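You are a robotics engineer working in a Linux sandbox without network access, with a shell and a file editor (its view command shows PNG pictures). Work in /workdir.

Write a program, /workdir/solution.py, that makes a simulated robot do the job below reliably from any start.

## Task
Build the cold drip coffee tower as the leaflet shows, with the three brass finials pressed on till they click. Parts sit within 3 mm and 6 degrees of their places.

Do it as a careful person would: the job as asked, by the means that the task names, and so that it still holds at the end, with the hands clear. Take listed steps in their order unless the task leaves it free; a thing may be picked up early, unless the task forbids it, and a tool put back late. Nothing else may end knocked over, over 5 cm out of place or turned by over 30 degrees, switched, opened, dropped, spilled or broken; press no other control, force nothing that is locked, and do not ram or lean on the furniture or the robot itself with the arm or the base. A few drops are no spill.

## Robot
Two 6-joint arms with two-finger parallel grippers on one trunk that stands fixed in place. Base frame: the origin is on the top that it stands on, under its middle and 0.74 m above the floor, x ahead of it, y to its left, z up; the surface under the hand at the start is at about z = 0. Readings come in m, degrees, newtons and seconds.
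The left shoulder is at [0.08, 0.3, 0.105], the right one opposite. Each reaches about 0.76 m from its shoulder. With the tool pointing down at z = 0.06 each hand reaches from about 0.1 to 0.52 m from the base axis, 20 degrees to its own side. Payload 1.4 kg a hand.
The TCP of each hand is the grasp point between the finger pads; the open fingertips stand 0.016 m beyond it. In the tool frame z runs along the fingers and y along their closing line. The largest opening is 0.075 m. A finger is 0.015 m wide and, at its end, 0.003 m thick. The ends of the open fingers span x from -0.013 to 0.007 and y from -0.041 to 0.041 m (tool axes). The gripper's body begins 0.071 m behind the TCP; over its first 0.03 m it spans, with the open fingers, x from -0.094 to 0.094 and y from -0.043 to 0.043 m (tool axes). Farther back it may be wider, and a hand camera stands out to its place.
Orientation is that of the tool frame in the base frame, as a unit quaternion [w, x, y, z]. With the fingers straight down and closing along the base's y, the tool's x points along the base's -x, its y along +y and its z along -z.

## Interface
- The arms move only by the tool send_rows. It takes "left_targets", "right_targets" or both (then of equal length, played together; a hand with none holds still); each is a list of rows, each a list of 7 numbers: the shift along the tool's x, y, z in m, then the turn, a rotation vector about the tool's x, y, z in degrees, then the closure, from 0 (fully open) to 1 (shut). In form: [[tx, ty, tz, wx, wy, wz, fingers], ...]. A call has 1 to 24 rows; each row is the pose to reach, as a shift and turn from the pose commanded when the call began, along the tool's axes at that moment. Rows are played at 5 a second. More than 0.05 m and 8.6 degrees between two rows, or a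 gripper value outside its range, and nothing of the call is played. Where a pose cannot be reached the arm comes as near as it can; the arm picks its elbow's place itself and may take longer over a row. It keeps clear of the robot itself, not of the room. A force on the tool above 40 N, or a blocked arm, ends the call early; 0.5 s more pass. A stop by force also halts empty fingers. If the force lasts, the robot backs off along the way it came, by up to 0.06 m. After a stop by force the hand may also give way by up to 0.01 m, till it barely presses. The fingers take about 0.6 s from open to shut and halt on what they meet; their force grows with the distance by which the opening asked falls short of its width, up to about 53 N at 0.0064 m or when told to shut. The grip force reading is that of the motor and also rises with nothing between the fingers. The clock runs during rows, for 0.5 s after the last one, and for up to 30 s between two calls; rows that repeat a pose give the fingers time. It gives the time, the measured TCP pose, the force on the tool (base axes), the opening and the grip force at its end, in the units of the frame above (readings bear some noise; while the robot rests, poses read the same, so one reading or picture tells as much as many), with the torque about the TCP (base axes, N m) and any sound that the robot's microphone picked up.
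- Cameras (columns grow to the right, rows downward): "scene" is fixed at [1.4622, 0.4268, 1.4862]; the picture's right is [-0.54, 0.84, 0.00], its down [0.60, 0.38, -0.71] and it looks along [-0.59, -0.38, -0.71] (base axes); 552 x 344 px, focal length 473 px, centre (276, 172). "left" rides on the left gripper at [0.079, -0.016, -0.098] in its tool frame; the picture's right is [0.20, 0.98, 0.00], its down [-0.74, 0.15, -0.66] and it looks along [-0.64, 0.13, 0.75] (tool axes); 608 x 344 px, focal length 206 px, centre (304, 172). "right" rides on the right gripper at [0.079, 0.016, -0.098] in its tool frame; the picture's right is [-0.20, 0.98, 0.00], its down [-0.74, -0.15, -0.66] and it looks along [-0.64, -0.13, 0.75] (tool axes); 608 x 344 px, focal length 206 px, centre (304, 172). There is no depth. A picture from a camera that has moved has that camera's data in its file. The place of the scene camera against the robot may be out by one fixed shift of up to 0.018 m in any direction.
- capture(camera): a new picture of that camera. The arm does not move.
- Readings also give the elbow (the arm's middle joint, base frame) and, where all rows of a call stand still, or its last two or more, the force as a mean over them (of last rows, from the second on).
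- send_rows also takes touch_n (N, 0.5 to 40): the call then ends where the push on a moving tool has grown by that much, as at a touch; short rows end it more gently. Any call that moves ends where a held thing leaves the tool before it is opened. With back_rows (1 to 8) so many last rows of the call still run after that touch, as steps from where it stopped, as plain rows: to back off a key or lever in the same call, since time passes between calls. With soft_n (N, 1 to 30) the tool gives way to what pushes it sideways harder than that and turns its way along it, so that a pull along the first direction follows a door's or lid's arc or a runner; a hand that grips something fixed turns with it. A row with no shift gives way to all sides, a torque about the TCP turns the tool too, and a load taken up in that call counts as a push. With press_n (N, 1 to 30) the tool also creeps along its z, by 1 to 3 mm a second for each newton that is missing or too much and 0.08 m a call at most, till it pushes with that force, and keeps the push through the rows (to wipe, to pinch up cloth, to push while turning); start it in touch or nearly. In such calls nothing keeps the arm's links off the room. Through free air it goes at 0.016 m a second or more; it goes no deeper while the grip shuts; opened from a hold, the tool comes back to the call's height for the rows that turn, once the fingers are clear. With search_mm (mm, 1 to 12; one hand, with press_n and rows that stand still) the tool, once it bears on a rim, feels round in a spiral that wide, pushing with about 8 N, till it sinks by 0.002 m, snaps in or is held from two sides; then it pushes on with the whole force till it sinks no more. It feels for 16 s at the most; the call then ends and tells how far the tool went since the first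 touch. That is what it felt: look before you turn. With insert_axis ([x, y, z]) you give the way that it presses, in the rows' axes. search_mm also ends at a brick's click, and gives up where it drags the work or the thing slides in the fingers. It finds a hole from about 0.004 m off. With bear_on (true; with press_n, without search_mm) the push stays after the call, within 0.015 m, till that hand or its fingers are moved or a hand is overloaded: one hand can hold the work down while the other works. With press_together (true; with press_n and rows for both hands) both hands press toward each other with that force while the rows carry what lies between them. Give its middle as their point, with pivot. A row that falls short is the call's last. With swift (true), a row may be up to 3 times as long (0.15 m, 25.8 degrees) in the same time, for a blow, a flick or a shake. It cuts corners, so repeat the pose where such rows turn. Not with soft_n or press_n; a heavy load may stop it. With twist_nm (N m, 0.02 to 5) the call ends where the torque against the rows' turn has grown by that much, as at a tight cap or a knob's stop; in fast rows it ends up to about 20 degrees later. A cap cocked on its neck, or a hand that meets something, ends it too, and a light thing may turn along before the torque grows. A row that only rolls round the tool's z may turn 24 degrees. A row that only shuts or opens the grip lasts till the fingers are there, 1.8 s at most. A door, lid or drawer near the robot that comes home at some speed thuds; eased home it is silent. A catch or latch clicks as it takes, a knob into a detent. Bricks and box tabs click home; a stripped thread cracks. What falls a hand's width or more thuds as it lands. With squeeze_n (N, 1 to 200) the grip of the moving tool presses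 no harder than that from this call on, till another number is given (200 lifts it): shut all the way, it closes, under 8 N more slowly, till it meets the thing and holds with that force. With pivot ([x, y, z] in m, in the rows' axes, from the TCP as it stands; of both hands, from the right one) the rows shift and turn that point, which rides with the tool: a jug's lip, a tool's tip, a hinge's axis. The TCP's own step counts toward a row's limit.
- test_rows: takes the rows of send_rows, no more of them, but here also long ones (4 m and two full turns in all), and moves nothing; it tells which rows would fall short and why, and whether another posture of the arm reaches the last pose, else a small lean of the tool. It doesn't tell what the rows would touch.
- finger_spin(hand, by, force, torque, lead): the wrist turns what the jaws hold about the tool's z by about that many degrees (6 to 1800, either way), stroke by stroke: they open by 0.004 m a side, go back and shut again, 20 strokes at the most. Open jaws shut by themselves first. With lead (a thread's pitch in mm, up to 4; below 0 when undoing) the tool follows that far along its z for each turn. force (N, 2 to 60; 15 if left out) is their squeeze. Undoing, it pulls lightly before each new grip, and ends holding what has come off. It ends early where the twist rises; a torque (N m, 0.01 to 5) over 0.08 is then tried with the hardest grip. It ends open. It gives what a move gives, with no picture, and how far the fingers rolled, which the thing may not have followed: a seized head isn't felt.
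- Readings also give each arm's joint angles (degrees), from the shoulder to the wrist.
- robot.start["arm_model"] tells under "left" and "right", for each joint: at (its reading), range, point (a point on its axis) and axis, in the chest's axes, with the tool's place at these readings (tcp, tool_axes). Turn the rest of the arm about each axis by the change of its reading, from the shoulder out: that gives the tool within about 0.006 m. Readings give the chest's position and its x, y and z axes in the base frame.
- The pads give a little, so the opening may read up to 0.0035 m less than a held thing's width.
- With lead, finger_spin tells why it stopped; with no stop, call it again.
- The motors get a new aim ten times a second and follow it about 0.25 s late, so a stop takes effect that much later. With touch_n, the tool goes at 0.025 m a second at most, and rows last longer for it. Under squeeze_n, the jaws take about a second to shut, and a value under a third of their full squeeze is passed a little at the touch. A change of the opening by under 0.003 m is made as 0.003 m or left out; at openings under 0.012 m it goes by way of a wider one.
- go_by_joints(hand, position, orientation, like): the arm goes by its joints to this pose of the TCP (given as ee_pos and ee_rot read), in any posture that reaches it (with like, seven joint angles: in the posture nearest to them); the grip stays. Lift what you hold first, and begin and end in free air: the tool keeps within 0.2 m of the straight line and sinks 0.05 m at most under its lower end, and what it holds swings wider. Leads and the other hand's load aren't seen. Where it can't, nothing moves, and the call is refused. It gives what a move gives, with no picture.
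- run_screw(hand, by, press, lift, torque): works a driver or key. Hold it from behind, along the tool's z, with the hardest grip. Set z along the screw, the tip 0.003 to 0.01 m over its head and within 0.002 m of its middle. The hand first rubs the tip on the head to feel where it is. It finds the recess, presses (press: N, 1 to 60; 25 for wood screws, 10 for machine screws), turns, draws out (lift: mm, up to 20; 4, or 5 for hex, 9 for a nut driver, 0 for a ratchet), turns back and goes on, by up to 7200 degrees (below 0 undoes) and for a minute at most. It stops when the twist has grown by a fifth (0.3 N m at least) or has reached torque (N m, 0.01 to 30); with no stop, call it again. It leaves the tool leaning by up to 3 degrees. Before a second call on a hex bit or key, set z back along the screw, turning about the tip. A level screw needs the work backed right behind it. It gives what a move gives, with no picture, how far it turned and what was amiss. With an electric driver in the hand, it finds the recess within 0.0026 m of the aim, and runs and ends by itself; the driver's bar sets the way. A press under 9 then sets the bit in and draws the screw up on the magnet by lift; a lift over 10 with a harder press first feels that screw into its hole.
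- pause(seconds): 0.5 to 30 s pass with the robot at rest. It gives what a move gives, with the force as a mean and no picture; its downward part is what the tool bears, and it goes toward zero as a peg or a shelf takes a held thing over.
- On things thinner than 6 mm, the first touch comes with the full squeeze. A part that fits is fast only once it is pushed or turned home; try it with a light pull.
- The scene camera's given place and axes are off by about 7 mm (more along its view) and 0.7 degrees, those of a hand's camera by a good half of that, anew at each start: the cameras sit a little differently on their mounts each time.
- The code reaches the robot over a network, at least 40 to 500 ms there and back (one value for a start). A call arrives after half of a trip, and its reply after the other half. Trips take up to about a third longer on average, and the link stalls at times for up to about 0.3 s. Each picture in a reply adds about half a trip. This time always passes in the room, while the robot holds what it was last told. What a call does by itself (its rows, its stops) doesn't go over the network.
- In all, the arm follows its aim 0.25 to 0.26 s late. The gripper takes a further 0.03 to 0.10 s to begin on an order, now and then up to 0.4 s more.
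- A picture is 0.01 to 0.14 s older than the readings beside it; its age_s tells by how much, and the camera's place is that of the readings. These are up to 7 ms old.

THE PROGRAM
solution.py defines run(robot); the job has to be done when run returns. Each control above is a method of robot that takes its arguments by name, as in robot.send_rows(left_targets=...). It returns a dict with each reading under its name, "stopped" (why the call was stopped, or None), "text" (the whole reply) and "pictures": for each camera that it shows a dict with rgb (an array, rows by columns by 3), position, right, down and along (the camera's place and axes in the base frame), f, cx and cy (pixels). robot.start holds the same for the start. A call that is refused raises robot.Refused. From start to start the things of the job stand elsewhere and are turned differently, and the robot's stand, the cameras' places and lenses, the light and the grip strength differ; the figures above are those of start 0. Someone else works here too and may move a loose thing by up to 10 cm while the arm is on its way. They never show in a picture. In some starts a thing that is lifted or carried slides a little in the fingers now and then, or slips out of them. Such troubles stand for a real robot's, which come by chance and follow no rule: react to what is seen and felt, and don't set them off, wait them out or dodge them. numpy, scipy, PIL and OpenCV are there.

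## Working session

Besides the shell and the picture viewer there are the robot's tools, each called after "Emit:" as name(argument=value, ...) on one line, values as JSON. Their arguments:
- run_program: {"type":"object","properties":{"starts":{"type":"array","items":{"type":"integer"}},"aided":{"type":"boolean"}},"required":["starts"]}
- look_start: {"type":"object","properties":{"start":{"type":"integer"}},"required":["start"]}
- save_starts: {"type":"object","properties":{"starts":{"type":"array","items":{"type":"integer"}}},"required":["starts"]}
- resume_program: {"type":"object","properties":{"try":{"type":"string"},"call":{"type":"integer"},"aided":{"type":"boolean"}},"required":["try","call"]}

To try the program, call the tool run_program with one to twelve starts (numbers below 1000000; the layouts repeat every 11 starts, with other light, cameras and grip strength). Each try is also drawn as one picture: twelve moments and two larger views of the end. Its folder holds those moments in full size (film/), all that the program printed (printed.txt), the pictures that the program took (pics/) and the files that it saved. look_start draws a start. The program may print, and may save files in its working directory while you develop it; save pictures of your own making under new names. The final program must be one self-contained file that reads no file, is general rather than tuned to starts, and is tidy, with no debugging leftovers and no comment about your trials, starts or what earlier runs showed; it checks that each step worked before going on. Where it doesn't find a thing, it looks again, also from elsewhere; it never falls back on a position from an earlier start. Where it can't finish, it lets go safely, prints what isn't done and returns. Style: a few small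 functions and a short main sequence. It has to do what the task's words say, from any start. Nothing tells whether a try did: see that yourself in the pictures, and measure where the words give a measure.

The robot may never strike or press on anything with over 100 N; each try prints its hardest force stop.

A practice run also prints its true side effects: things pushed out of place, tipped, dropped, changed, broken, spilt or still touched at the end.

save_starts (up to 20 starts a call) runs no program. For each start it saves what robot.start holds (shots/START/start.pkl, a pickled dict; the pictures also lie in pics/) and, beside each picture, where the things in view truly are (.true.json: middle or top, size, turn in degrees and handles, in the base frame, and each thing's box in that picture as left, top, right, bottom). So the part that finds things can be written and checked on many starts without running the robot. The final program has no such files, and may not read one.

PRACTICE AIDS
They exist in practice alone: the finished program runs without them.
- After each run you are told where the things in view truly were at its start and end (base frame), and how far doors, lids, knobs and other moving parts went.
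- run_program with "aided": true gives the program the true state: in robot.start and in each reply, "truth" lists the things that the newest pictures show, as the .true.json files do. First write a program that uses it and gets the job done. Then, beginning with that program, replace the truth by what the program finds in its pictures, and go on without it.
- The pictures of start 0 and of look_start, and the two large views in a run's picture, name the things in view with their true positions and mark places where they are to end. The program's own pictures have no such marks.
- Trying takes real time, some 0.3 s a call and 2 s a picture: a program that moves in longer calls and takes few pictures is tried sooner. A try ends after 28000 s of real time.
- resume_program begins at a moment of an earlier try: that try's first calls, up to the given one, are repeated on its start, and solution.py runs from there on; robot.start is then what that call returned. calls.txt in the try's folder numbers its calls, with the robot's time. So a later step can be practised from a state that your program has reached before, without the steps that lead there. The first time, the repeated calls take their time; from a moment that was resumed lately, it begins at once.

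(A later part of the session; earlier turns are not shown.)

```bash
cd /workdir; cat src/p5* src/p6*
```

```text
# ---------------------------------------------------------------- planning

KEEP_OUT = 0.032  # the arms refuse to come closer than this to the robot's other parts
LEVER = np.array([7, 7, 6, 4, 3, 2]) * MM  # about how far a degree of each joint moves the hand
# What stands on the table, in groups that are sought together; and what stands in the rack, and where.
INVENTORY = [['base', 'shelf', 'shelf'], ['rack', 'leaflet'], ['drip dish', 'funnel', 'filter', 'spreader', 'lid'],
             ['carafe', 'coffee cylinder', 'globe']]
STOCK = [(kind, shift(x, y, z)) for kind, y, z in (('dark post', 0, 0.022), ('pale post', 0.05, 0.008), ('finial', -0.05, 0.022))
         for x in (-0.026, 0.024, 0.074)] + [('needle', shift(-0.074, 0, 0.004))]


class Scene:
    def __init__(self, robot):
        self.robot, self.belief, self.site = robot, Belief(), None
        self.clicks = self.knocks = 0
        self.arms = {hand: Arm(self.belief, hand, robot.start) for hand in MIRROR}
        self.mast = Mast(self.belief, robot.start['pictures']['scene'])
        self.safe_height = 0.27  # above all that may stand where it is not believed to
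        self.things = [Thing(self.belief, kind) for kinds in INVENTORY for kind in kinds]
        rack, = self.every('rack')
        rack.put(self.belief, np.eye(4), np.zeros(6))
        for kind, offset in STOCK:
            self.things.append(Thing(self.belief, kind))
            self.things[-1].put(rack, offset, spread(1.5, 1, 1, 0))
        rack.parent = None

    def every(self, *kinds):
        return [thing for thing in self.things if thing.kind in kinds]

    def gap(self, thing, poses):
        """How far a thing would keep from all others in a pose, or in each of a stack of them."""
        return np.min([other.shape.distance(carry(inv(other.pose) @ poses, thing.shape.dots)).min(-1)
                       for other in self.things if other.known and other is not thing], axis=0)

    def solids(self):
        """Owner, shape and pose of all that is known to stand in the room."""
        solids = [(thing, thing.shape, thing.pose) for thing in self.things if thing.known]
        for arm in self.arms.values():
            solids += [(arm, shape, pose) for shape, pose in arm.bodies(arm.physical(arm.true_joints)) + [(STAND, MIRROR[arm.hand])]]
            solids.append((arm.fingers, arm.fingers.shape, arm.pose))
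        return solids + [(None, POLE, np.eye(4))]


class Space:
    """The room as one arm meets it. What its tool carries may come as close as it likes to the things touched."""

    def __init__(self, scene, arm, touched=(), carried=None, expected=()):
        held = [(thing.shape, inv(arm.pose) @ thing.pose) for thing in (arm.fingers, arm.load) if thing]
        self.arm, self.carried, self.safe_height = arm, carried or held, scene.safe_height
        solids = [solid for solid in scene.solids() if solid[0] not in (arm, arm.fingers, arm.load or arm)]
        solids += [(None, shape, pose) for shape, pose in expected]
        self.owners, self.touched = [owner for owner, _, _ in solids], touched
        self.obstacles = [(shape, inv(pose)) for _, shape, pose in solids]
        self.balls = np.array([[*carry(pose, shape.middle[None])[0], shape.radius] for _, shape, pose in solids])
        self.robot = np.array([owner not in scene.things for owner in self.owners])
        self.untouched = np.array([owner not in touched for owner in self.owners])

    def nearest(self, shape, pose, gap, which, more=()):
        """Lowers the gap, for a stack of poses of a shape, to its distance from some of the obstacles."""
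        middle = carry(pose, shape.middle[None])
        near = (norm(middle - self.balls[:, :3], axis=2) < self.balls[:, 3] + shape.radius + gap[:, None]).any(0)
        for solid, into in [*itertools.compress(self.obstacles, near & which), *more]:
            close = solid.box_distance(carry(into, middle)[:, 0]) < shape.radius + np.maximum(gap, 0)
            if close.any():
                dots = carry((into @ pose)[close], shape.dots)
                gap[close] = np.minimum(gap[close], solid.distance(dots, np.maximum(gap[close, None], 1e-6)).min(1))
        return gap

    def gaps(self, joints):
        """For a stack of postures: the gap to the nearest thing (0.03 at most), and that to the table.

        The wrist also keeps away from the shoulder's axis, where the arm would swing round.
        """
        arm, real = self.arm, self.arm.physical(joints)
        bodies = arm.bodies(real, self.carried)
        gap = np.minimum(np.minimum(overhang(real), overhang(joints)) - 0.025, 0.03)
        for shape, pose in arm.bodies(real - arm.true_joints + arm.joints, self.carried):
            gap = self.nearest(shape, pose, gap + KEEP_OUT, self.robot) - KEEP_OUT
        own = [(STAND, MIRROR[arm.hand]), (bodies[0][0], inv(bodies[0][1]))]
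        for number, (shape, pose) in enumerate(bodies):
            gap = self.nearest(shape, pose, gap, ~self.robot & (self.untouched | (number < len(LINKS))), own * (number > 1))
        return gap, np.min([carry(pose, shape.corners)[..., 2].min(1) for shape, pose in bodies[1:]], axis=0)

    def ease(self, tools):
        """How easily rows of tool frames are reached: 1 or more is ample, below 0 is impossible."""
        joints = self.arm.reach(tools)
        ease = np.fmin(self.arm.headroom(joints).min(-1) / 2.5, (overhang(joints) - 0.02) / 0.06).min(1)
        if (ease > 0).any():
            gap, height = self.gaps(joints[ease > 0].reshape(-1, 6))
            least = np.minimum(gap, np.where(height > 0.001, np.inf, height - 0.001)).reshape(-1, tools.shape[1]).min(1)
            ease[ease > 0] = np.minimum(ease[ease > 0], least / 0.015)
        return np.minimum(ease, 1) + 0.1 * np.minimum(ease, 2)

    def open_view(self, eye, target, spare, unless=()):
        """Whether nothing but the things named stands between the eye and what lies within spare of the target."""
        line = np.linspace(eye, target + unit(eye - target) * spare, 40)
        near = (norm(line[:, None] - self.balls[:, :3], axis=2) < self.balls[:, 3]).any(0)
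        near &= [owner not in unless for owner in self.owners]
        return all(solid.distance(carry(into, line)).min() > 0.004
                   for solid, into in itertools.compress(self.obstacles, near))


def off_centre(cameras, target):
    """How far a point lies from the part of the picture that the fingers leave free; 1 is that part's border."""
    right, down, ahead = np.einsum('ni,nij->jn', unit(target - cameras[:, :3, 3]), cameras[:, :3, :3])
    return np.hypot(right / 0.75, (down + 0.33) / 0.28) + 9 * (ahead < 0)


def between(start, end, step):
    return np.linspace(start, end, 2 + int(norm((end - start) * LEVER) / step))


def route(space, start, goal):
    """Postures to pass through, well clear of things and, away from the ends, above all loose parts."""
    ends = np.array([start, goal])
    (end_gaps, end_heights), end_places = space.gaps(ends), space.arm.frames(ends)[6][:, :2, 3]

    def free_part(line):
        gap, height = space.gaps(line)
        away = norm((line[:, None] - ends) * LEVER, axis=2)
        aside = norm(space.arm.frames(line)[6][:, None, :2, 3] - end_places, axis=2)
        free = ((gap > np.minimum(0.027 * care, (end_gaps + 0.2 * care * away).min(1) - 0.001))
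                & (height > np.minimum(space.safe_height, (end_heights + 0.7 * care * aside).min(1) - 0.003)))
        return line[:len(line) if free.all() else free.argmin()]

    def passable(first, last):
        line = between(first, last, 0.015)
        return len(free_part(line[1::4])) == len(line[1::4]) and len(free_part(line)) == len(line)

    for care in (1, 0.6, 0.3):
        path = [start, goal] if passable(start, goal) else grow_trees(free_part, ends)
        if path:
            break
    else:
        raise Unreachable('no free way for the arm')
    for _ in range(40 * (len(path) > 2)):
        first, last = np.sort(RANDOM.choice(len(path) - 1, 2, replace=len(path) < 3))
        cut = [path[i] + (path[i + 1] - path[i]) * np.clip(RANDOM.uniform(-0.4, 1.4), 0, 1) for i in (first, last)]
        if first < last and passable(*cut):
            path = path[:first + 1] + cut + path[last + 1:]
            path = path[:1] + [joints for before, joints in zip(path, path[1:]) if norm(joints - before) > 1e-6]
    return path


def grow_trees(free_part, ends):
    """Grows a random tree from each end until the two meet; each node is the path that leads to it."""
    low = np.maximum(ends.min(0) - [35, 50, 60, 40, 25, 25], LIMITS[0] + 8)
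    high = np.minimum(ends.max(0) + [35, 15, 25, 30, 25, 25], LIMITS[1] - 5)
    trees = [[[ends[0]]], [[ends[1]]]]
    for attempt in range(250):
        aim = RANDOM.uniform(low, high)
        for side, length in ((attempt % 2, 12), (1 - attempt % 2, None)):
            nearest = min(trees[side], key=lambda path: norm((path[-1] - aim) * LEVER))
            line = between(nearest[-1], aim, 0.015)[1:]
            reached = free_part(line[:length])
            if not len(reached):
                break
            trees[side].append(nearest + [reached[-1]])
            if length is None and len(reached) == len(line):
                return trees[0][-1] + trees[1][-1][-2::-1]
            aim = reached[-1]
    return None


def viewpoint(space, target, distance, slope, across=None, spare=0.05, unless=()):
    """A posture from which the camera sees the target from about that far and at about that slope.

    The line of sight is square to the direction across, if one is given.
    """
    arm, found = space.arm, []
    low, high = np.array([[-120, -70, 25, -70, 28, -105], [150 if arm.hand == 'right' else 105, 70, 155, 84, 152, 105]])

    def seeing(joints):
        tools = arm.frames(joints)[6]
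        cameras = arm.camera_at(tools)
        sight, astray = target - cameras[:, :3, 3], off_centre(cameras, target)
        cost = (2 * abs(np.log(norm(sight, axis=1) / distance)) + astray ** 2
                + abs(np.degrees(np.arcsin(-unit(sight)[:, 2])) - slope) / 25
                + 0.6 * norm((joints - arm.true_joints) * LEVER, axis=1))
        if across is not None:
            cost += 1.5 * (unit(sight[:, :2]) @ unit(across[:2])) ** 2
        order = np.argsort(cost)
        order = order[((astray < 0.9) & (np.minimum(tools[:, 2, 3], cameras[:, 2, 3] - 0.02) > space.safe_height))[order]]
        for first in range(0, min(len(order), 900), 60):
            some = order[first:first + 60]
            gap, height = space.gaps(joints[some])
            for index in some[(gap >= 0.025) & (height > space.safe_height) & (arm.headroom(joints[some]).min(1) > 1)]:
                if space.open_view(cameras[index, :3, 3], target, spare, unless):
                    yield joints[index]

    for scatter in (None, 14, 9, 5):
        trials = RANDOM.choice(found, 4000) + RANDOM.normal(0, scatter, (4000, 6)) if found else RANDOM.uniform(low, high, (30000, 6))
        found = list(itertools.islice(seeing(np.clip([*found, *trials], low, high)), 12))
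    if not found:
        raise Unreachable('no place to look from')
    return found[0]


# ---------------------------------------------------------------- moving

BACKLASH = np.array([0.17, 0.32, 0.36, 0.28, 0.2, 0.18])  # command that friction swallows when a joint reverses
FULL_OPENING = 0.075
PARKED = np.array([-20, -25, 65, 78, 90, 0])


def row_length(joints):
    """The steps between postures, each as a share of the longest row that is used."""
    tools = forward('right', joints)[6]
    spin = np.degrees(Rotation.from_matrix((inv(tools[:-1]) @ tools[1:])[:, :3, :3]).magnitude())
    return np.maximum.reduce([norm(np.diff(tools[:, :3, 3], axis=0), axis=1) / 0.045, spin / 7.5,
                              abs(np.diff(joints, axis=0)).max(1) / 11])


def send(scene, arm, commands):
    """Plays a list of joint commands as rows, and raises if the arm is stopped or cannot follow."""
    line = np.array([arm.command, *commands])
    line = np.concatenate([np.linspace(start, end, 2 + int(length))[1:]
                           for start, end, length in zip(line, line[1:], row_length(line))])
    for batch in np.split(line, range(24, len(line), 24)):
        twists = map(to_twist, inv(forward(arm.hand, arm.command)[6]) @ forward(arm.hand, batch)[6])
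        rows = [[*twist[:3].tolist(), *np.degrees(twist[3:]).tolist(), arm.closure] for twist in twists]
        reply = scene.robot.send_rows(**{arm.hand + '_targets': rows})
        for step in np.diff([arm.command, *batch], axis=0):
            arm.way = np.where(abs(step) > 0.02, np.sign(step), arm.way)
        for each in scene.arms.values():
            each.read(reply)
        halted = reply['stopped'] or 'out of reach' in reply['text'] and 'the arm fell short'
        arm.command = arm.joints if halted else batch[-1]
        scene.clicks += any(sound in str(reply.get('heard')) for sound in ('snap', 'click'))
        scene.knocks += any(cause in str(reply['stopped']) for cause in ('blocked', 'force'))
        if arm.load and arm.opening < 0.5 * arm.width:
            arm.load.lose()
            arm.load, halted = None, 'the part has slipped out of the fingers'
        if halted:
            raise Trouble(halted)
    return reply


def travel(scene, arm, goal):
    """Takes the arm to a posture by a free way, slowly near both ends."""
    path = route(Space(scene, arm), arm.true_joints, goal)
    fine = np.concatenate([between(start, end, 0.002)[1:] for start, end in zip(path, path[1:])])
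    step = row_length(np.array([path[0], *fine]))
    pace = np.minimum(0.22 + 0.3 * np.minimum(step.cumsum(), step.sum() - step.cumsum()), 0.8)
    rows = np.flatnonzero(np.diff(np.floor((step / pace).cumsum())))
    lag = arm.command - arm.joints - arm.way * BACKLASH / 2
    scene.belief.loosen(arm.errors, 0.1 * np.r_[arm.FIXED, arm.PLAY])
    scene.belief.loosen(arm.stand, spread(1, 0.6, 0.06, 0.03))
    send(scene, arm, [arm.reading_for(fine[row]) + lag * (1 - row / len(fine)) for row in [*rows, len(fine) - 1]])


def park(scene, arm):
    """Folds the arm up high, turned to where it is clear of things."""
    postures = PARKED + np.outer([0, -25, 25, -50, 50], np.eye(6)[0])
    travel(scene, arm, postures[Space(scene, arm).gaps(postures)[0].argmax()])


def glide(scene, arm, tool, pace=0.008):
    """Moves the tool straight to a frame near by, allowing for the joints' friction."""
    twist = to_twist(inv(arm.pose) @ tool)
    count = 1 + int(max(norm(twist[:3]), 0.15 * norm(twist[3:])) / pace)
    line = arm.reach(np.array([arm.pose @ from_twist(twist * (row + 1) / count) for row in range(count)]))
    if np.isnan(line).any() or abs(np.diff([arm.true_joints, *line], axis=0)).max() > 25:
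        raise Unreachable('out of reach')
    change = line - arm.true_joints
    reverses = (abs(change[-1]) > 0.12) & (np.sign(change[-1]) != arm.way)
    commands = arm.command + change + reverses * np.sign(change[-1]) * BACKLASH
    return send(scene, arm, np.clip(commands, LIMITS[0] + 0.1, LIMITS[1] - 0.1))


def settle(scene, arm, thing, goal, within, pace=0.008):
    """Glides until the fingers, or the thing that they hold, are believed to stand in the goal frame; returns the rest."""
    for glides_left in (3, 2, 1, 0):
        hold = inv(thing.pose) @ arm.pose
        tool = arm.relieved(goal @ hold, goal)
        rest = apart(thing.pose, tool @ inv(hold))
        if rest < within or not glides_left:
            return rest
        glide(scene, arm, tool, pace)


def yielding(arm, joints, point, force):
    """How many degrees each soft joint gives as the tool presses on a point with this force."""
    return np.r_[force, np.cross(point, force)] @ joint_twists(arm.hand, arm.frames(joints)) / STIFFNESS


def push(scene, arm, point, force):
    """Sets the command so far beyond the readings that the tool presses on a point with this force."""
    command = np.clip(arm.joints + yielding(arm, arm.true_joints, point, force), LIMITS[0] + 0.1, LIMITS[1] - 0.1)
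    return send(scene, arm, np.linspace(arm.command, command, 3 + int(abs(command - arm.command).max() / 2))[1:])


def set_jaws(scene, arm, opening):
    arm.closure = float(np.clip(1 - opening / FULL_OPENING, 0, 1))
    send(scene, arm, [arm.command] * 2)


def look(scene, arm):
    return View(scene, arm, scene.robot.capture(camera=arm.hand)['pictures'][arm.hand])
```

```bash
cd /workdir; cat src/p7*; cat src/p9*
```

```text
# ---------------------------------------------------------------- finding

SYMMETRY = {'base': 120, 'shelf': 120, 'rack': 360, 'leaflet': 360}  # all others are round
TABLE = (-0.2, -0.85), (0.58, 0.3)
SPOTS = {'right': [(0.28, -0.28, 0), (0.3, -0.45, 0), (0.22, -0.62, 0), (0.05, -0.55, 0), (-0.05, -0.6, 0.12),
                   (0.18, -0.35, 0), (0.36, -0.1, 0), (0.2, -0.05, 0), (0, -0.17, 0)],
         'left': [(0.36, 0.1, 0), (0.3, -0.1, 0), (0.14, 0.08, 0)]}


def spins(kind):
    return turn('z', np.arange(0, 360, SYMMETRY.get(kind, 15)))


@functools.lru_cache(maxsize=None)
def rests(kind):
    """The frames in which a thing stays put on a level top, the most upright first."""
    if kind in SYMMETRY:
        return [np.eye(4)]
    shape, found = SHAPES[kind], []
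    hull = ConvexHull(shape.corners[:, ::2])
    for (x, z, offset), ends in zip(hull.equations, hull.points[hull.simplices]):
        rest = shift(z=-offset) @ turn('y', np.degrees(np.arctan2(x, -z)))
        (along, _, height), feet = carry(rest, shape.middle[None])[0], ends @ rest[0, ::2]
        if x > -1e-6 and abs(along - feet.mean()) < np.ptp(feet) / 2 + 0.003 and np.ptp(feet) > 0.3 * height:
            found.append(shift(-along) @ rest)
    return sorted(found, key=lean)


@functools.lru_cache(maxsize=None)
def sketch(kind, rest):
    """Points on a resting thing and on the top round it, their materials, and which of them are on the thing."""
    points, materials, frame = [], [], rests(kind)[rest]
    for name, offset, count in [(kind, frame, 50)] + [(name, offset, 4) for name, offset in STOCK if kind == 'rack']:
        shape = SHAPES[name]
        nearest = [shape.pieces[number].material
                   for number in np.argmin([piece.distance(shape.dots) for piece in shape.pieces], axis=0)]
        chosen = RANDOM.choice(np.flatnonzero(np.array(nearest) != 'faint'), count)
        points += [*carry(offset, shape.dots[chosen] * 0.9 + shape.middle * 0.1)]
        materials += [MATERIALS.index(nearest[number]) for number in chosen]
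    if kind == 'leaflet':
        face = SHAPES[kind].pieces[0]
        around = face.middle + 1.15 * (np.linspace(*face.ends, 5).reshape(-1, 3) - face.middle)
        around = around[abs((around - face.middle) / (face.corners.max(0) - face.middle)).max(1) > 1.1]
    else:
        sides, around = ConvexHull(carry(frame, SHAPES[kind].corners)[:, :2]).equations, ring(1, 0, 24)
        around *= ((0.012 - sides[:, 2]) / np.maximum(around[:, :2] @ sides[:, :2].T, 1e-6)).min(1)[:, None]
    materials += [np.bincount(materials).argmax()] * len(around)
    return np.r_[points, around], np.array(materials), np.arange(len(materials)) < len(points)


def heat(view, places, level):
    """For each resting thing and each of its places: the likeness summed on it and round it, and the points counted.

    What is known to stand higher than the level is left out.
    """
    grid = np.mgrid[4:view.size[0]:8, 4:view.size[1]:8].T
    solids = [solid for solid in view.scene.solids() if carry(solid[2], solid[1].corners)[:, 2].max() > level + 0.003]
    covered = np.any([np.isfinite(depth) for _, _, depth in view.hits(grid.reshape(-1, 2), solids)], axis=0)
    covered = cv2.dilate(covered.reshape(grid.shape[:2]).astype(np.uint8), np.ones((2, 2))) > 0
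    maps, not_table = np.zeros((len(MATERIALS), *view.size[::-1])), 1 - likeness(view.colour, FAINT) ** 2
    for material in {material for resting in places for material in sketch(*resting)[1]}:
        maps[material] = likeness(view.colour, material) * not_table
    maps[GLASS] = np.clip(tint(view.colour) / 0.07, 0, 1)
    for resting, frames in places.items():
        points, materials, inside = sketch(*resting)
        sums, near = np.zeros((len(frames), 2, 2)), view.within(*view.project(frames[:, :3, 3]), border=-40)
        shares = np.c_[inside / inside.sum(), ~inside / (~inside).sum()]
        for some in np.array_split(np.flatnonzero(near), 1 + near.sum() // 1000):
            pixels, depth = view.project(carry(frames[some], points))
            column, row = np.moveaxis(np.clip(pixels, 0, view.size - 1).astype(int), -1, 0)
            weight = (view.within(pixels, depth) & ~covered[row // 8, column // 8]) / (1 + (depth / view.arm.RANGE) ** 4)
            sums[some] = np.stack([(maps[materials, row, column] * weight) @ shares, weight @ shares], axis=1)
        yield sums


def guesses(views, restings, low, high, level=0.0):
    """For each kind of thing and way of resting: the few poses within a level rectangle that look most like it."""
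    places = {}
    for kind, rest in restings:
        step, lying = 0.003 + 0.07 * SHAPES[kind].radius, 1 < lean(rests(kind)[rest]) < 179
        x, y, angle = np.mgrid[low[0]:high[0]:step * (1 + 0.3 * lying), low[1]:high[1]:step * (1 + 0.3 * lying),
                               0:360 if lying else SYMMETRY.get(kind, 1):15].reshape(3, -1)
        places[kind, rest] = shift(x, y, level) @ turn('z', angle)
    totals = [0] * len(places)
    for view in views:
        totals = [total + sums for total, sums in zip(totals, heat(view.recall(), places, level))]
    found = []
    for ((kind, rest), frames), sums in zip(places.items(), totals):
        score = (sums[:, 0] / (sums[:, 1] + [0.25, 0.05])) @ [1, -1]
        for _ in range(4):
            best = frames[score.argmax()]
            if score.max() > 0.12:
                found.append((kind, best @ rests(kind)[rest]))
            score[norm(frames[:, :2, 3] - best[:2, 3], axis=1) < 0.6 * SHAPES[kind].radius] = 0
    return found


def weigh(scene, views, thing, pose, leaning):
    """Puts a thing near a pose and fits it to all views; returns the share of its outline that they bear out."""
    rough = thing.kind in SYMMETRY or lean(pose) > 20
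    thing.put(scene.belief, pose, spread(5 + 4 * rough, 6 * leaning, 7 * leaning, 6 * rough),
              shift(*carry(pose, thing.shape.middle[None])[0]))
    lengths = np.array([len(view.recall().contour(thing)[0]) for view in views])
    best = np.argsort(-lengths)[:4]
    shares = np.nan_to_num([views[number].recall().fit(thing, need=0.4) for number in best])
    return shares @ lengths[best] / (lengths[best].sum() + 10) - 0.08 * leaning


def find(scene, views, things, candidates, leanings=(False,)):
    """Gives things those of the candidate poses that fit best; things that are not found stay without a parent."""
    trials = []
    for (kind, pose), leaning in itertools.product(candidates, leanings):
        thing = next(thing for thing in things if thing.kind == kind)
        with scene.belief.trial():
            share = weigh(scene, views, thing, pose, leaning)
            trials.append((share + 0.1 * (share > 0.42 and any(pose is hint for hint in thing.hints)), kind, thing.pose, leaning))
        thing.parent = None
    say('find', ' '.join(f'{kind[:4]}:{share:.2f}@{pose[0,3]:.3f},{pose[1,3]:.3f},{pose[2,3]:.3f} L{lean(pose):.0f}{"*" * leaning}' for share, kind, pose, leaning in sorted(trials, key=lambda trial: -trial[0])[:8]))
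    for share, kind, pose, leaning in sorted(trials, key=lambda trial: -trial[0]):
        thing = next((thing for thing in things if thing.kind == kind and not thing.parent), None)
        core = carry(pose, np.linspace([0, 0, 0.005], [0, 0, SHAPES[kind].high[2] - 0.005], 9))
        taken = any(other.shape.distance(carry(inv(other.pose), core)).min() < 0.003 for other in scene.things
                    if other.known and (other.kind == kind or not other.built and other.kind != 'rack'))
        if thing and share > 0.42 and not taken:
            weigh(scene, views, thing, pose, leaning)
    refit(views, things)


def find_upright(scene, views, things):
    restings = sorted({(thing.kind, 0) for thing in things})
    find(scene, views, things, guesses(views, restings, *TABLE))


def find_fallen(scene, views, thing, low, high):
    """Seeks a thing within a rectangle, resting any way on the table or on something flat, or leaning on it."""
    restings = [(thing.kind, rest) for rest in range(len(rests(thing.kind)))]
    candidates = [(thing.kind, pose) for pose in thing.hints] + guesses(views, restings, low, high)
    for flat in scene.every('base', 'shelf', 'rack'):
        if flat.known:
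            corners = carry(flat.pose, flat.shape.corners)
            start, end = np.maximum(low, corners.min(0)[:2]), np.minimum(high, corners.max(0)[:2])
            if (start < end).all():
                candidates += guesses(views, restings, start, end, corners[:, 2].max())
    find(scene, views, [thing], candidates, (False, True))


def refit(views, things):
    for view, thing in itertools.product(views, things):
        if thing.known:
            view.recall().fit(thing, need=0.6)


def look_at(scene, arm, spots, distance, slope):
    """A picture of each spot that the arm can get a view of; spots above the table are seen more from the side."""
    views = []
    for spot in np.array(spots, float):
        with contextlib.suppress(Unreachable):
            travel(scene, arm, viewpoint(Space(scene, arm), spot, distance, slope - 200 * spot[2]))
            views.append(look(scene, arm))
    return views


def sweep(scene, slope):
    """Pictures of the whole table from above."""
    views = []
    for hand, spots in SPOTS.items():
        views += look_at(scene, scene.arms[hand], spots, 0.4, slope)
        park(scene, scene.arms[hand])
    return views


def survey(scene):
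    """Finds everything on the table, the large and plain things first, and looks again for what is missing."""
    (base,), (leaflet,), views = scene.every('base'), scene.every('leaflet'), []
    find_upright(scene, [View(scene, scene.mast, scene.robot.start['pictures']['scene'])], [leaflet])
    if leaflet.known:
        leaflet.put(scene.belief, leaflet.pose, spread(15, 0, 0, 4))
    for slope in (70, 58, 80):
        views += sweep(scene, slope)
        refit(views, [leaflet])
        for kinds, afresh in itertools.product(INVENTORY, (True, False)):
            group = scene.every(*kinds)
            if not all(thing.known for thing in group):
                wanted = [thing for thing in group if afresh and thing is not leaflet or not thing.known]
                for thing in wanted:
                    thing.parent = None
                find_upright(scene, views, wanted)
        say('survey', [thing.kind for thing in scene.things if not thing.known])
        if all(thing.known for thing in scene.things):
            break
    base.built, scene.safe_height = 'base', 0.115
    set_jaws(scene, scene.arms['left'], 0.012)


def relocate(scene, thing):
    """Finds a lost thing again: first round about where it was last, then anywhere on the table."""
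    views = []
    if thing.hints:
        spot = carry(thing.hints[0], thing.shape.middle[None])[0] * [1, 1, 0]
        views = look_at(scene, scene.arms['right'], [spot, *spot + ring(0.1, 0, 4)], 0.33, 65)
        find_fallen(scene, views, thing, spot[:2] - 0.2, spot[:2] + 0.2)
    if not thing.known:
        find_fallen(scene, views + sweep(scene, RANDOM.uniform(55, 80)), thing, *TABLE)
    if not thing.known:
        raise Trouble(f'the {thing.kind} is not to be found')
    if thing.kind == 'base' and thing.hints:
        thing.rest = thing.rest @ min(spins('base'), key=lambda spin: -np.trace(inv(thing.hints[0]) @ thing.pose @ spin))


# ---------------------------------------------------------------- the job

# What goes on what; in millimetres, the height of its foot over that of its holder, and how deep it engages.
Step = collections.namedtuple('Step', 'name kind on hole height depth')
STEPS = [
    Step('drip dish', 'drip dish', 'base', None, 19, 5),
    Step('carafe', 'carafe', 'drip dish', None, 3, 13),
    Step('funnel', 'funnel', 'carafe', None, 80, 8),
    *[Step(f'pale post {hole + 1}', 'pale post', 'base', hole, 10, 14) for hole in range(3)],
    Step('lower shelf', 'shelf', 'base', None, 149, 26),
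    Step('coffee cylinder', 'coffee cylinder', 'lower shelf', None, -8, 20),
    Step('filter', 'filter', 'coffee cylinder', None, 24, 71),
    Step('spreader', 'spreader', 'coffee cylinder', None, 89, 6),
    *[Step(f'dark post {hole + 1}', 'dark post', 'lower shelf', hole, 12, 14) for hole in range(3)],
    Step('upper shelf', 'shelf', 'lower shelf', None, 127, 22),
    *[Step(f'finial {hole + 1}', 'finial', 'upper shelf', hole, 12, 10) for hole in range(3)],
    Step('globe', 'globe', 'upper shelf', None, -4, 16),
    Step('lid', 'lid', 'globe', None, 92, 6),
    Step('needle', 'needle', 'lid', None, -87, 104),
]


class Seat:
    """The place where a part belongs, riding on its holder."""

    def __init__(self, holder, step):
        self.holder, self.kind, self.depth = holder, step.kind, step.depth * MM
        self.slack = np.clip(self.depth / 2, 0.003, 0.0055)  # how much too high a seated part may seem
        self.offset = shift(z=step.height * MM) @ (np.eye(4) if step.hole is None else HOLES[step.hole])

    @property
    def pose(self):
        return self.holder.pose @ self.offset

    @property
    def mouth(self):
        return (self.pose @ shift(z=self.depth))[:3, 3]

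    def holds(self, part, height):
        """Whether a part is in the seat, and not beside it, down to about this height."""
        off = misfit(part, self)
        return off[2] < height + self.slack and norm(off[:2]) < 0.0042


def roomier(scene, base):
    """A pose close to the base's own, and clear of other things, in which the arm is least cramped as it builds."""
    x, y, angle = np.mgrid[-0.045:0.046:0.005, -0.045:0.046:0.005, -24:25:4].reshape(3, -1)
    moved = np.hypot(x, y) + 0.0003 * abs(angle)
    poses, moved = (shift(x, y) @ base.pose @ turn('z', angle))[moved < 0.046], moved[moved < 0.046]
    reach = norm((poses[:, None] @ [np.eye(4), *HOLES])[..., :2, 3] - SHOULDER, axis=-1)
    gap = np.concatenate([scene.gap(base, some) for some in np.array_split(poses, 50)])
    merit = np.minimum(reach[:, 1:].min(1), 0.19) + 0.5 * np.minimum(reach[:, 0], 0.235) - 0.15 * moved
    return poses[np.argmax(merit - 2 * np.maximum(0.02 - gap, 0))]


def drag(scene, base, goal):
    """Takes the base by the web on its leading side and draws it over the table."""
    arm, space, start, options = scene.arms['right'], open_space(scene, 'base', base), base.pose, []
    for spin, side, tilt in itertools.product(spins('base'), (90, -90), GRIPS['base'].tilts):
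        hold = spin @ grasp('base', side, tilt)
        ease = space.ease(np.array([[shift(z=z) @ pose @ hold for pose in (start, goal) for z in (0, 0.025)]]))[0]
        options.append((min(ease, 1) + 0.3 * unit(hold[:2, 3]) @ unit((inv(start) @ goal)[:2, 3]) - 0.005 * tilt - 9 * (ease <= 0), hold))
    merit, hold = max(options, key=lambda option: option[0])
    say('drag', merit, start[:3, 3], to_twist(inv(start) @ goal))
    take_hold(scene, base, hold)
    for share in np.linspace(0, 1, 2 + int(apart(start, goal) / 0.005))[1:]:
        settle(scene, arm, arm.fingers, start @ from_twist(share * to_twist(inv(start) @ goal)) @ hold, 0.004)
        say('dragging', round(share, 2), (to_twist(inv(goal @ hold) @ arm.pose) * 1000).round(1), arm.reply['right_ft_force'], arm.opening, (arm.command - arm.joints).round(1))
    push(scene, arm, goal[:3, 3], np.zeros(3))
    base.put(scene.belief, goal, spread(6, 0, 0, 6))
    let_go(scene, base)
    say('dragged', observe(scene, [base]), to_twist(inv(goal) @ base.pose))


def make_room(scene, seat):
    """Draws the base a little away from the right shoulder if need be, and numbers its holes, the nearest last."""
    base = seat.holder
    goal = roomier(scene, base)
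    if apart(base.pose, goal) > 0.006:
        if scene.arms['right'].load:
            set_down(scene, seat)
        drag(scene, base, goal)
    base.rest = base.rest @ min(spins('base'), key=lambda spin: norm((base.pose @ spin @ HOLES[2])[:2, 3] - SHOULDER))
    scene.site = base.pose


def seat_for(scene, step):
    return Seat(next(thing for thing in scene.things if thing.built == step.on), step)


def build(scene, step):
    """Puts the step's part in its place, going on from wherever an earlier attempt has left things."""
    arm, seat = scene.arms['right'], seat_for(scene, step)
    parts = [thing for thing in scene.every(step.kind) if not thing.built]
    for thing in [seat.holder, *parts]:
        if not thing.known:
            relocate(scene, thing.root)
    park(scene, scene.arms['left'])
    if step is STEPS[0] and (scene.site is None or apart(seat.holder.pose, scene.site) > 0.02):
        make_room(scene, seat)
    if not arm.load:
        pick(scene, *choose(scene, [part for part in parts if part.hints][:1] or parts, seat))
    part = arm.load
    place(scene, part, seat)
    part.built = step.name


def persist(scene, name, attempts, action, *arguments):
    """Tries an action until it works, drawing the hand back after each failure; returns whether it did."""
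    arm = scene.arms['right']
    for _ in range(attempts):
        try:
            action(scene, *arguments)
            return True
        except (Trouble, scene.robot.Refused) as trouble:
            print(f'{name}: {trouble}')
            say('TROUBLE', name, trouble)
        with contextlib.suppress(Trouble, scene.robot.Refused):
            if not arm.load:
                set_jaws(scene, arm, arm.opening + 0.016 * (arm.closure == 1))
            withdraw(scene)
        if scene.knocks >= 3:
            break
    return False


def assemble(scene):
    """Takes the steps in their order for as long as they work; returns what is left undone."""
    undone = []
    for number, step in enumerate(STEPS):
        if any(thing.built == step.name for thing in scene.things): continue  # DEV
        dev_step(scene, number, step)  # DEV
        if not persist(scene, step.name, 8, build, step):
            if scene.arms['right'].load:
                persist(scene, 'laying down', 3, set_down, seat_for(scene, step))
            return undone + [later.name for later in STEPS[number:]]
        part = next(thing for thing in scene.things if thing.built == step.name)
        if step.kind == 'finial' and not persist(scene, step.name, 3, press_home, part):
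            undone.append('pressing ' + step.name)
    return undone


def run(robot):
    scene = Scene(robot)
    for hand, arm in scene.arms.items():
        View(scene, arm, robot.start['pictures'][hand]).fit(arm.fingers)
    undone = assemble(scene) if persist(scene, 'survey', 3, survey) else [step.name for step in STEPS]
    for arm in scene.arms.values():
        persist(scene, 'parking', 3, park, arm)
    print('Not done: ' + ', '.join(undone) if undone else 'The tower is built.')
```

```bash
cd /workdir; cat src/p8*
```

```text
# ---------------------------------------------------------------- picking

# In millimetres: the grasp's offset from the part's axis, the height of the fingertips on the part,
# the width held and the opening to come and go with; then the tool's tilts to choose from.
Grip = collections.namedtuple('Grip', 'offset tips width opening tilts')
GRIPS = {
    'base': Grip(-51.6, 19.5, 19, 36, (0, 10)),
    'drip dish': Grip(40, 6.5, 1.5, 22, (10, 20, 0)),
    'carafe': Grip(0, 77, 46, 70, (20, 30, 10)),
    'funnel': Grip(0, 10, 52, 75, (20, 10, 30, 0)),
    'pale post': Grip(0, 100, 18, 38, (25, 32, 40, 50)),
    'shelf': Grip(-37.2, 2, 35.5, 49, (25, 30, 35, 40, 43)),
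    'coffee cylinder': Grip(0, 70, 56, 75, (35, 45, 55)),
    'filter': Grip(0, 50, 12, 24, (36, 40, 44)),
    'spreader': Grip(0, 7, 56, 75, (35, 40, 45)),
    'dark post': Grip(0, 70, 18, 38, (35, 42, 50, 60)),
    'finial': Grip(0, 5, 20, 38, (55, 52, 48)),
    'globe': Grip(0, 84, 48, 72, (58, 54, 64)),
    'lid': Grip(0, 7, 54, 75, (52, 50, 47)),
    'needle': Grip(0, 106, 20, 38, (80, 85, 76)),
}
PAD = 0.009  # from the TCP to the middle of the pads
SLIDE = np.r_[0.0025, 0, 0.0025, 0, 0.06, 0]  # the spread of a slide, in the tool's axes
LIFT = 0.015  # how far the hand and its load keep over a part as they come and go


def grasp(kind, side, tilt):
    """The tool's frame in the part's."""
    grip = GRIPS[kind]
    height = (grip.tips + 7 * np.cos(np.radians(tilt)) + 6.3 * np.sin(np.radians(tilt))) * MM
    return shift(grip.offset * MM, 0, height) @ pointing(side, tilt) @ shift(z=-PAD)


def holds(kind, pose):
    """The holds to choose from on a part that stands or lies in this pose, the handiest first."""
    grip, lying = GRIPS[kind], lean(pose) > 30
    return [grasp(kind, side, tilt) @ shift(z=-0.002 * lying)
            for tilt in ((55, 62, 70, 80, 90) if lying else (*grip.tilts, 15, 2))
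            for side in (90, -90)[:1 + bool(grip.offset)]]


def clearance(kind, pose):
    """How far the open fingers must rise to be clear of a part in this pose."""
    return (carry(pose, SHAPES[kind].corners) - carry(pose, [[0, 0, GRIPS[kind].tips * MM]]))[:, 2].max() + 0.004


def open_space(scene, kind, *touched):
    """The room as the right arm meets it with its fingers opened for a part."""
    return Space(scene, scene.arms['right'], touched, [(jaws(GRIPS[kind].opening * MM), np.eye(4))])


def hover_height(kind):
    """How far a part keeps over its seat's mouth until it is seen not to have slid askew."""
    return LIFT + 0.3 * SHAPES[kind].high[0]


def easiest(space, kind, pose, hold, depth=0.01, mouth=None):
    """How easily a part in this pose is reached with this hold, there and straight above, and in which spin.

    Up to the depth the tool should keep its tilt, and its camera should see the mouth, if there is one.
    """
    heights = np.array([0, depth + 0.004, max(depth + hover_height(kind), clearance(kind, pose) + LIFT)])
    upright = shift(z=heights) @ (pose @ spins(kind))[:, None] @ hold
    tools = space.arm.relieved(upright, upright)
    tipped = np.degrees(norm((tools - upright)[:, 1, :3, 2], axis=1))
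    strain = np.nan_to_num(norm((space.arm.reach(tools[:, 0])[:, 4:] - [90, 0]) / 90, axis=1))
    ease = np.minimum(space.ease(tools), 1.2 - tipped / 5) * (1 - 0.1 * strain)
    if mouth is not None:
        cameras = space.arm.camera_at(tools[:, 1])
        for number in np.flatnonzero(ease > 0):
            seen = (off_centre(cameras[number, None], mouth)[0] < 1.1
                    and space.open_view(cameras[number, :3, 3], mouth, 0.01, space.touched))
            ease[number] *= 1 if seen else 0.7
    return ease.max(), spins(kind)[ease.argmax()]


def easiest_at(scene, seat, hold):
    return easiest(open_space(scene, seat.kind, seat.holder), seat.kind, seat.pose, hold, seat.depth, seat.mouth)


def choose(scene, parts, seat):
    """The part to take and the hold on it that suit both the pick and the seat, or else the pick alone."""
    options, first = [], seat.kind == 'shelf' and min(parts, key=lambda part: norm(part.pose[:2, 3] - SHOULDER))
    for rank, hold in enumerate(holds(seat.kind, parts[0].pose)):
        placing, _ = easiest_at(scene, seat, hold)
        for part in parts:
            picking, spin = easiest(open_space(scene, part.kind, part, part.parent), part.kind, part.pose, hold)
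            ease = min(1.5 * picking, placing) * (1 - 0.04 * rank / (1 + bool(GRIPS[part.kind].offset)))
            if picking > 0:
                options.append((max(ease, 0) + 0.05 * picking + (part is first and ease > 0.3), part, spin, hold, 180 - lean(hold), picking, placing))
    if not options:
        raise Trouble(f'there is no way to hold the {seat.kind}')
    _, part, spin, hold, *info = max(options, key=lambda option: option[0])
    say('choose', seat.kind, np.array(info), part.pose[:3, 3], round(lean(part.pose)))
    part.rest = part.rest @ spin
    return part, hold


def slide_of(scene, views, part):
    """The twist by which the held part has clearly slid along the jaws' faces, or None."""
    trials, before = [], scene.belief.mean[part.slot].copy()
    for angle in (0, -8, 8, -17, 17, -26, 26):
        with scene.belief.trial():
            scene.belief.mean[part.slot][4] += np.radians(angle)
            part.loosen(SLIDE * bool(angle))
            shares = np.nan_to_num([view.fit(part, need=0.3) for view in views], nan=0.5)
            trials.append((shares.mean(), scene.belief.mean[part.slot] - before))
        if not angle and shares.min() > 0.68:
            break
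    share, twist = max(trials, key=lambda trial: trial[0])
    say('slide?', np.round([trial[0] for trial in trials], 2), np.degrees(twist[4]).round(1)) if len(trials) > 1 else None
    return twist if share > max(trials[0][0] + 0.15, 0.55) else None


def observe(scene, things, hands=('right',), need=0.45):
    """Fits things, then whatever else is near, to new pictures; returns the best share found of each one's outline.

    The right camera judges the distance of a part poorly, so that is left to the left one where it looks too.
    """
    right, views, shares = scene.arms['right'], [look(scene, scene.arms[hand]) for hand in hands], []
    for view in views:
        for arm in dict.fromkeys([view.arm, right]):
            view.fit(arm.fingers)
    slide = slide_of(scene, views, right.load) if right.load else None
    if slide is not None:
        scene.belief.mean[right.load.slot] += slide
        right.load.loosen(SLIDE)
        if abs(slide[4]) > np.radians(5):
            raise Trouble(f'the {right.load.kind} has slid in the fingers')
    for view in views:
        if view.arm is not right and len(view.contour(things[0])[0]) >= 5:
            things[0].loosen_along(0.002 * unit(things[0].middle - right.camera.pose[:3, 3]))
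        shares.append([view.fit(thing, need) for thing in things])
        for other in scene.things:
            if other.known and other not in things and norm(other.pose[:3, 3] - things[0].pose[:3, 3]) < 0.22:
                view.fit(other, need=0.65)
    DEV['shares'] = np.array(shares)  # DEV
    return np.fmax.reduce(shares)


def take_hold(scene, part, hold):
    """Brings the open fingers down round a part, checking on the way that it is there, and shuts them."""
    arm, grip, top = scene.arms['right'], GRIPS[part.kind], clearance(part.kind, part.pose)
    above = shift(z=top + LIFT) @ part.pose @ hold
    set_jaws(scene, arm, grip.opening * MM)
    travel(scene, arm, arm.reach(arm.relieved(above, above)))
    part.root.loosen(spread(5, 0, 0, 2.5) if part.root.kind == 'rack' else spread(2, 0, 0, 1))
    sure = 0.4 if part.hints or part.root.hints or part.kind == 'needle' else 0.52
    for heights, need in (((top + LIFT, top / 2 + 0.003), sure), ((top / 2, 0), 0.25)):
        part.loosen(spread(1.5 if part.root is part else 0.7, 0, 0, 0))
        shares = observe(scene, [*dict.fromkeys([part.root, part])], need=max(need, 0.4))
        say('pick', shares[::-1].round(2), (to_twist(inv(part.pose) @ arm.pose @ inv(hold)) * 1000).round(1))
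        if shares[-1] < need or shares[0] < 0.35 and part.root.kind == 'rack':
            (part if shares[0] > 0.5 else part.root).lose()
            raise Trouble(f'the {part.kind} is not where it was')
        for height, within in zip(heights, (0.005, 0.0012 + heights[1] / 4)):
            if settle(scene, arm, arm.fingers, shift(z=height) @ part.pose @ hold, within) > within + 0.006:
                raise Trouble(f'the hand does not get to the {part.kind}')
    set_jaws(scene, arm, 0)
    say('closed', arm.opening, (to_twist(inv(part.pose) @ arm.pose @ inv(hold)) * 1000).round(1))
    if abs(arm.opening - grip.width * MM) > min(0.005, grip.width * MM * 0.3 + 0.0025) or arm.opening < 0.0008:
        let_go(scene, part)
        part.lose()
        raise Trouble(f'the fingers have missed the {part.kind}')


def let_go(scene, part):
    """Opens the fingers and lifts them clear of the part."""
    arm = scene.arms['right']
    arm.load = None
    set_jaws(scene, arm, GRIPS[part.kind].opening * MM)
    settle(scene, arm, arm.fingers, shift(z=clearance(part.kind, part.pose) + LIFT) @ arm.pose, 0.004, 0.006)


def withdraw(scene):
    """Lifts the right hand straight up until its load, or else its fingers, are clear of everything."""
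    arm, rises = scene.arms['right'], np.arange(0.01, 0.125, 0.004)
    thing = arm.load or arm.fingers
    clear = scene.gap(thing, shift(z=rises) @ thing.pose) > 0.008
    goal = shift(z=rises[clear.argmax()] + 0.01) @ arm.pose
    glide(scene, arm, arm.relieved(goal, goal), 0.004)


def pick(scene, part, hold):
    """Lifts a part. The jaws centre it between them and leave it as it is along their faces."""
    arm, pad = scene.arms['right'], shift(z=PAD)
    take_hold(scene, part, hold)
    off = to_twist(inv(arm.pose @ pad) @ part.pose @ hold @ pad) * [1, 0, 1, 0, 1, 0]
    arm.load, arm.width, part.hints = part, arm.opening, [part.pose]
    part.put(arm.fingers, arm.pose @ pad @ from_twist(off) @ inv(hold @ pad), spread(1.5, 1.5, 1.5, 1.5), arm.pose @ pad)
    withdraw(scene)
    say('lifted', arm.opening, observe(scene, [part]).round(2), (scene.belief.mean[part.slot] * 1000).round(1))


def free_place(scene, part, seat):
    """A free place on the table to lay the held part, if possible one from which it can be taken to its seat."""
    space, hold, options = open_space(scene, part.kind), inv(part.pose) @ scene.arms['right'].pose, []
    ways = [(rest, [other for other in holds(part.kind, rest) if seat.holder.known and easiest_at(scene, seat, other)[0] > 0.2])
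            for rest in rests(part.kind)]
    for rest, wanted in ways * (400 // len(ways)):
        pose = shift(*RANDOM.uniform((0.15, -0.6), (0.46, 0.1))) @ turn('z', RANDOM.uniform(0, 360)) @ rest
        if scene.gap(part, pose) > 0.025:
            ease, spin = easiest(space, part.kind, pose, hold)
            if ease > 0.2:
                onward = max([easiest(space, part.kind, pose, other)[0] for other in wanted], default=0)
                options.append((min(ease, 0.7) + 2 * np.clip(onward, 0, 0.9) - lean(rest) / 360, pose @ spin))
    if not options:
        raise Trouble(f'there is no place to lay the {part.kind}')
    say('free place', len(options), max(options, key=lambda option: option[0])[0])
    return max(options, key=lambda option: option[0])[1]


def set_down(scene, seat):
    """Lays the held part on the table."""
    arm = scene.arms['right']
    part, pose = arm.load, free_place(scene, arm.load, seat)
    above = shift(z=hover_height(part.kind)) @ pose
    travel(scene, arm, arm.reach(arm.relieved(above @ inv(part.pose) @ arm.pose, above)))
    observe(scene, [part])
    settle(scene, arm, part, shift(z=0.006) @ pose, 0.003)
    glide(scene, arm, shift(z=-0.011) @ arm.pose, 0.003)
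    push(scene, arm, part.middle, np.zeros(3))
    part.put(scene.belief, pose, spread(6, 0, 0, 5), shift(*part.middle))
    let_go(scene, part)
    say('laid', observe(scene, [part]), part.pose[:3, 3], lean(part.pose))


# ---------------------------------------------------------------- placing

PECKS = [0, 0, *(0.0016 * np.exp(2j * np.pi * np.arange(5) / 5)), *(0.003 * np.exp(2j * np.pi * np.arange(0.5, 6) / 6))]


def misfit(part, seat):
    """The part's foot in the seat's frame."""
    return (inv(seat.pose) @ part.pose)[:3, 3]


def watch(scene, part, seat, spin, across):
    """Brings the left camera, if it can, to where it sees the seat's mouth and is out of the right arm's way."""
    arm, watcher, expected = scene.arms['right'], scene.arms['left'], []
    for height in (0, max(clearance(part.kind, seat.pose) + LIFT, seat.depth + hover_height(part.kind))):
        tool = shift(z=height) @ seat.pose @ spin @ inv(part.pose) @ arm.pose
        real = arm.physical(arm.reach(arm.relieved(tool, tool)))
        expected += arm.bodies(real, [(jaws(GRIPS[part.kind].opening * MM), np.eye(4))])[1:]
    space = Space(scene, watcher, expected=expected)
    with contextlib.suppress(Unreachable):
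        travel(scene, watcher, viewpoint(space, seat.mouth, 0.19, 28, across, part.shape.high[0] + 0.01, [part, seat.holder]))


def inspect(scene, part, seat, tag=''):
    """Looks at a part and its holder with both hands' cameras; returns the share found of each one's outline."""
    shares, right = np.nan_to_num(observe(scene, [part, seat.holder], MIRROR)), scene.arms['right']
    rel = adjoint(inv(shift(*seat.mouth))) @ (part.jacobian - seat.holder.jacobian)
    say(tag, DEV['shares'][:, ::-1].ravel().round(2), (misfit(part, seat) * 1000).round(1), round(lean(inv(seat.pose) @ part.pose), 1), 'sd', (1000 * np.sqrt(np.diag(rel @ scene.belief.cov @ rel.T))[:3]).round(1), 'lag', (right.command - right.joints).round(1))
    return shares


def doubt(part, seat):
    """The level direction in which the part's foot is least surely known against its seat, times that spread."""
    effect = (adjoint(inv(shift(*part.pose[:3, 3]))) @ (part.jacobian - seat.holder.jacobian))[:2]
    variance, axes = np.linalg.eigh(effect @ part.belief.cov @ effect.T)
    return axes[:, 1] * np.sqrt(variance[1])


def hover(scene, part, seat, spin):
    """Carries the part over its seat and measures both afresh, since either may have shifted on the way."""
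    arm, above = scene.arms['right'], seat.pose @ shift(z=seat.depth + hover_height(part.kind)) @ spin
    travel(scene, arm, arm.reach(arm.relieved(above @ inv(part.pose) @ arm.pose, above)))
    watch(scene, part, seat, spin, seat.mouth - arm.camera.pose[:3, 3])
    part.loosen(spread(2.5, 2.5, 2, 2))
    if inspect(scene, part, seat, 'hover')[1] < 0.35:
        seat.holder.root.lose()
        raise Trouble(f'the {seat.holder.kind} is not where it was')
    if norm(doubt(part, seat)) > 0.0012:
        watch(scene, part, seat, spin, doubt(part, seat))
        inspect(scene, part, seat, 'hover2')


def lower(scene, part, seat, aim):
    """Lowers the part into its seat, a deep one in stages; returns whether it got there."""
    arm = scene.arms['right']
    for height in [*np.arange(seat.depth - 0.011, 0.01, -0.03), 0]:
        goal = seat.pose @ shift(z=height - 0.0015) @ aim
        glide(scene, arm, arm.relieved(goal @ inv(part.pose) @ arm.pose, goal), 0.003)
        part.loosen(spread(0.5, 0.5, 0.5, 0.5))
        seat.holder.loosen(spread(1.5 if seat.holder.kind == 'carafe' else 0.3, 0, 0, 0))
        inspect(scene, part, seat, 'down')
        if not seat.holds(part, height):
            return False
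    return True


def insert(scene, part, seat, spin):
    """Lines the part up over its seat and lowers it; where it lands on the rim, tries again a little to one side."""
    arm, drift = scene.arms['right'], np.zeros(2)
    for attempt, peck in enumerate(PECKS):
        aim = shift(*np.array([peck.real, peck.imag]) - drift) @ spin
        if attempt == 1:
            watch(scene, part, seat, spin, seat.mouth - scene.arms['left'].camera.pose[:3, 3])
        for _ in range(3):
            settle(scene, arm, part, seat.pose @ shift(z=seat.depth + 0.004) @ aim, 0.0008)
            inspect(scene, part, seat, 'near')
            if norm(misfit(part, seat)[:2] - aim[:2, 3]) < 0.0009:
                break
        start = misfit(part, seat)[:2]
        if lower(scene, part, seat, aim):
            return
        drift += (np.clip(misfit(part, seat)[:2] - start, -0.003, 0.003) - drift) / 2
        push(scene, arm, part.pose[:3, 3], np.zeros(3))
        settle(scene, arm, part, shift(z=0.005) @ part.pose, 0.002)
    withdraw(scene)
    set_down(scene, seat)
    raise Trouble(f'the {part.kind} does not go in')


def centre(scene, part, seat):
    """Shifts the carafe, which has play in its dish, onto the tower's axis: by its neck or by the funnel in it."""
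    arm, stack = scene.arms['right'], [part] + [seat.holder] * (part.kind == 'funnel')
    for _ in range(6):
        off = seat.holder.root.pose[:2, 3] - np.mean([thing.pose[:2, 3] for thing in stack], axis=0)
        say('centre', (off * 1000).round(1))
        if norm(off) < 0.001:
            break
        glide(scene, arm, shift(*off) @ arm.pose)
        stack[-1].loosen(spread(1, 0, 0.3, 0))
        inspect(scene, part, seat, 'centred')


def release(scene, part, seat):
    """Lets go of a part in its seat and makes sure that it stays down and upright."""
    part.put(seat.holder, seat.pose, spread(1.2, 2, 1.5, 1))
    let_go(scene, part)
    if inspect(scene, part, seat, 'after')[0] < 0.3:
        part.lose()
    if not part.known or not seat.holds(part, 0.001) or lean(part.pose) > 5:
        raise Trouble(f'the {part.kind} is not in its place')
    if part.kind != 'finial':
        scene.belief.measure(np.eye(len(scene.belief.mean))[part.slot][2:5] * [[1], [0.06], [0.06]],
                             -scene.belief.mean[part.slot][2:5] * [1, 0.06, 0.06], 0.0005)


def place(scene, part, seat):
    """Puts the held part in its seat. If the hold does not allow it, lays it down to be taken anew."""
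    ease, spin = easiest_at(scene, seat, inv(part.pose) @ scene.arms['right'].pose)
    if ease <= 0:
        set_down(scene, seat)
        raise Trouble(f'the {part.kind} needs another hold')
    hover(scene, part, seat, spin)
    insert(scene, part, seat, spin)
    if part.kind in ('carafe', 'funnel'):
        centre(scene, part, seat)
    release(scene, part, seat)


def pressing_hold(scene, part):
    """The hold on a seated finial that leaves the wrist the most room to press."""
    arm, space, options = scene.arms['right'], open_space(scene, part.kind, part, part.parent), []
    for tilt, spin in itertools.product(range(50, 76, 5), turn('z', np.arange(0, 360, 5))):
        tool = part.pose @ spin @ grasp(part.kind, 0, tilt)
        joints = arm.reach(tool)
        if arm.headroom(joints).min() > 5:
            give = yielding(arm, joints, part.pose[:3, 3], [0, 0, -1])[3]
            force = (LIMITS[1, 3] - arm.reading_for(joints)[3]) / give
            ease = space.ease(np.array([[tool, shift(z=clearance(part.kind, part.pose) + LIFT) @ tool]]))[0]
            if ease > 0:
                options.append((min(force / 24, 1) + 0.4 * min(ease, 0.7) - 0.001 * (tilt + abs(joints[4] - 90)), inv(part.pose) @ tool, tilt, force, ease))
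    if not options:
        raise Trouble('there is no way to press the finial')
    say('pressing', np.array(max(options, key=lambda option: option[0])[2:]))
    return max(options, key=lambda option: option[0])[1]


def press_home(scene, part):
    """Takes a seated finial anew and presses it straight down, harder and harder, until it clicks."""
    arm, clicks = scene.arms['right'], scene.clicks
    if not part.known:
        raise Trouble('the finial is not on its post')
    take_hold(scene, part, pressing_hold(scene, part))
    for force in (5, 10, 14, 17, 20, 23, 26):
        reply = push(scene, arm, part.pose[:3, 3], [0, 0, -force])
        say('press', force, reply['right_ft_force'], (arm.pose[:3, 3] * 1000).round(1), arm.command.round(1), (arm.command - arm.joints).round(1))
        if scene.clicks > clicks:
            break
    for force in (force / 2, 2, 0):
        push(scene, arm, part.pose[:3, 3], [0, 0, -force])
    let_go(scene, part)
    if scene.clicks == clicks:
        raise Trouble('the finial has not clicked')
```

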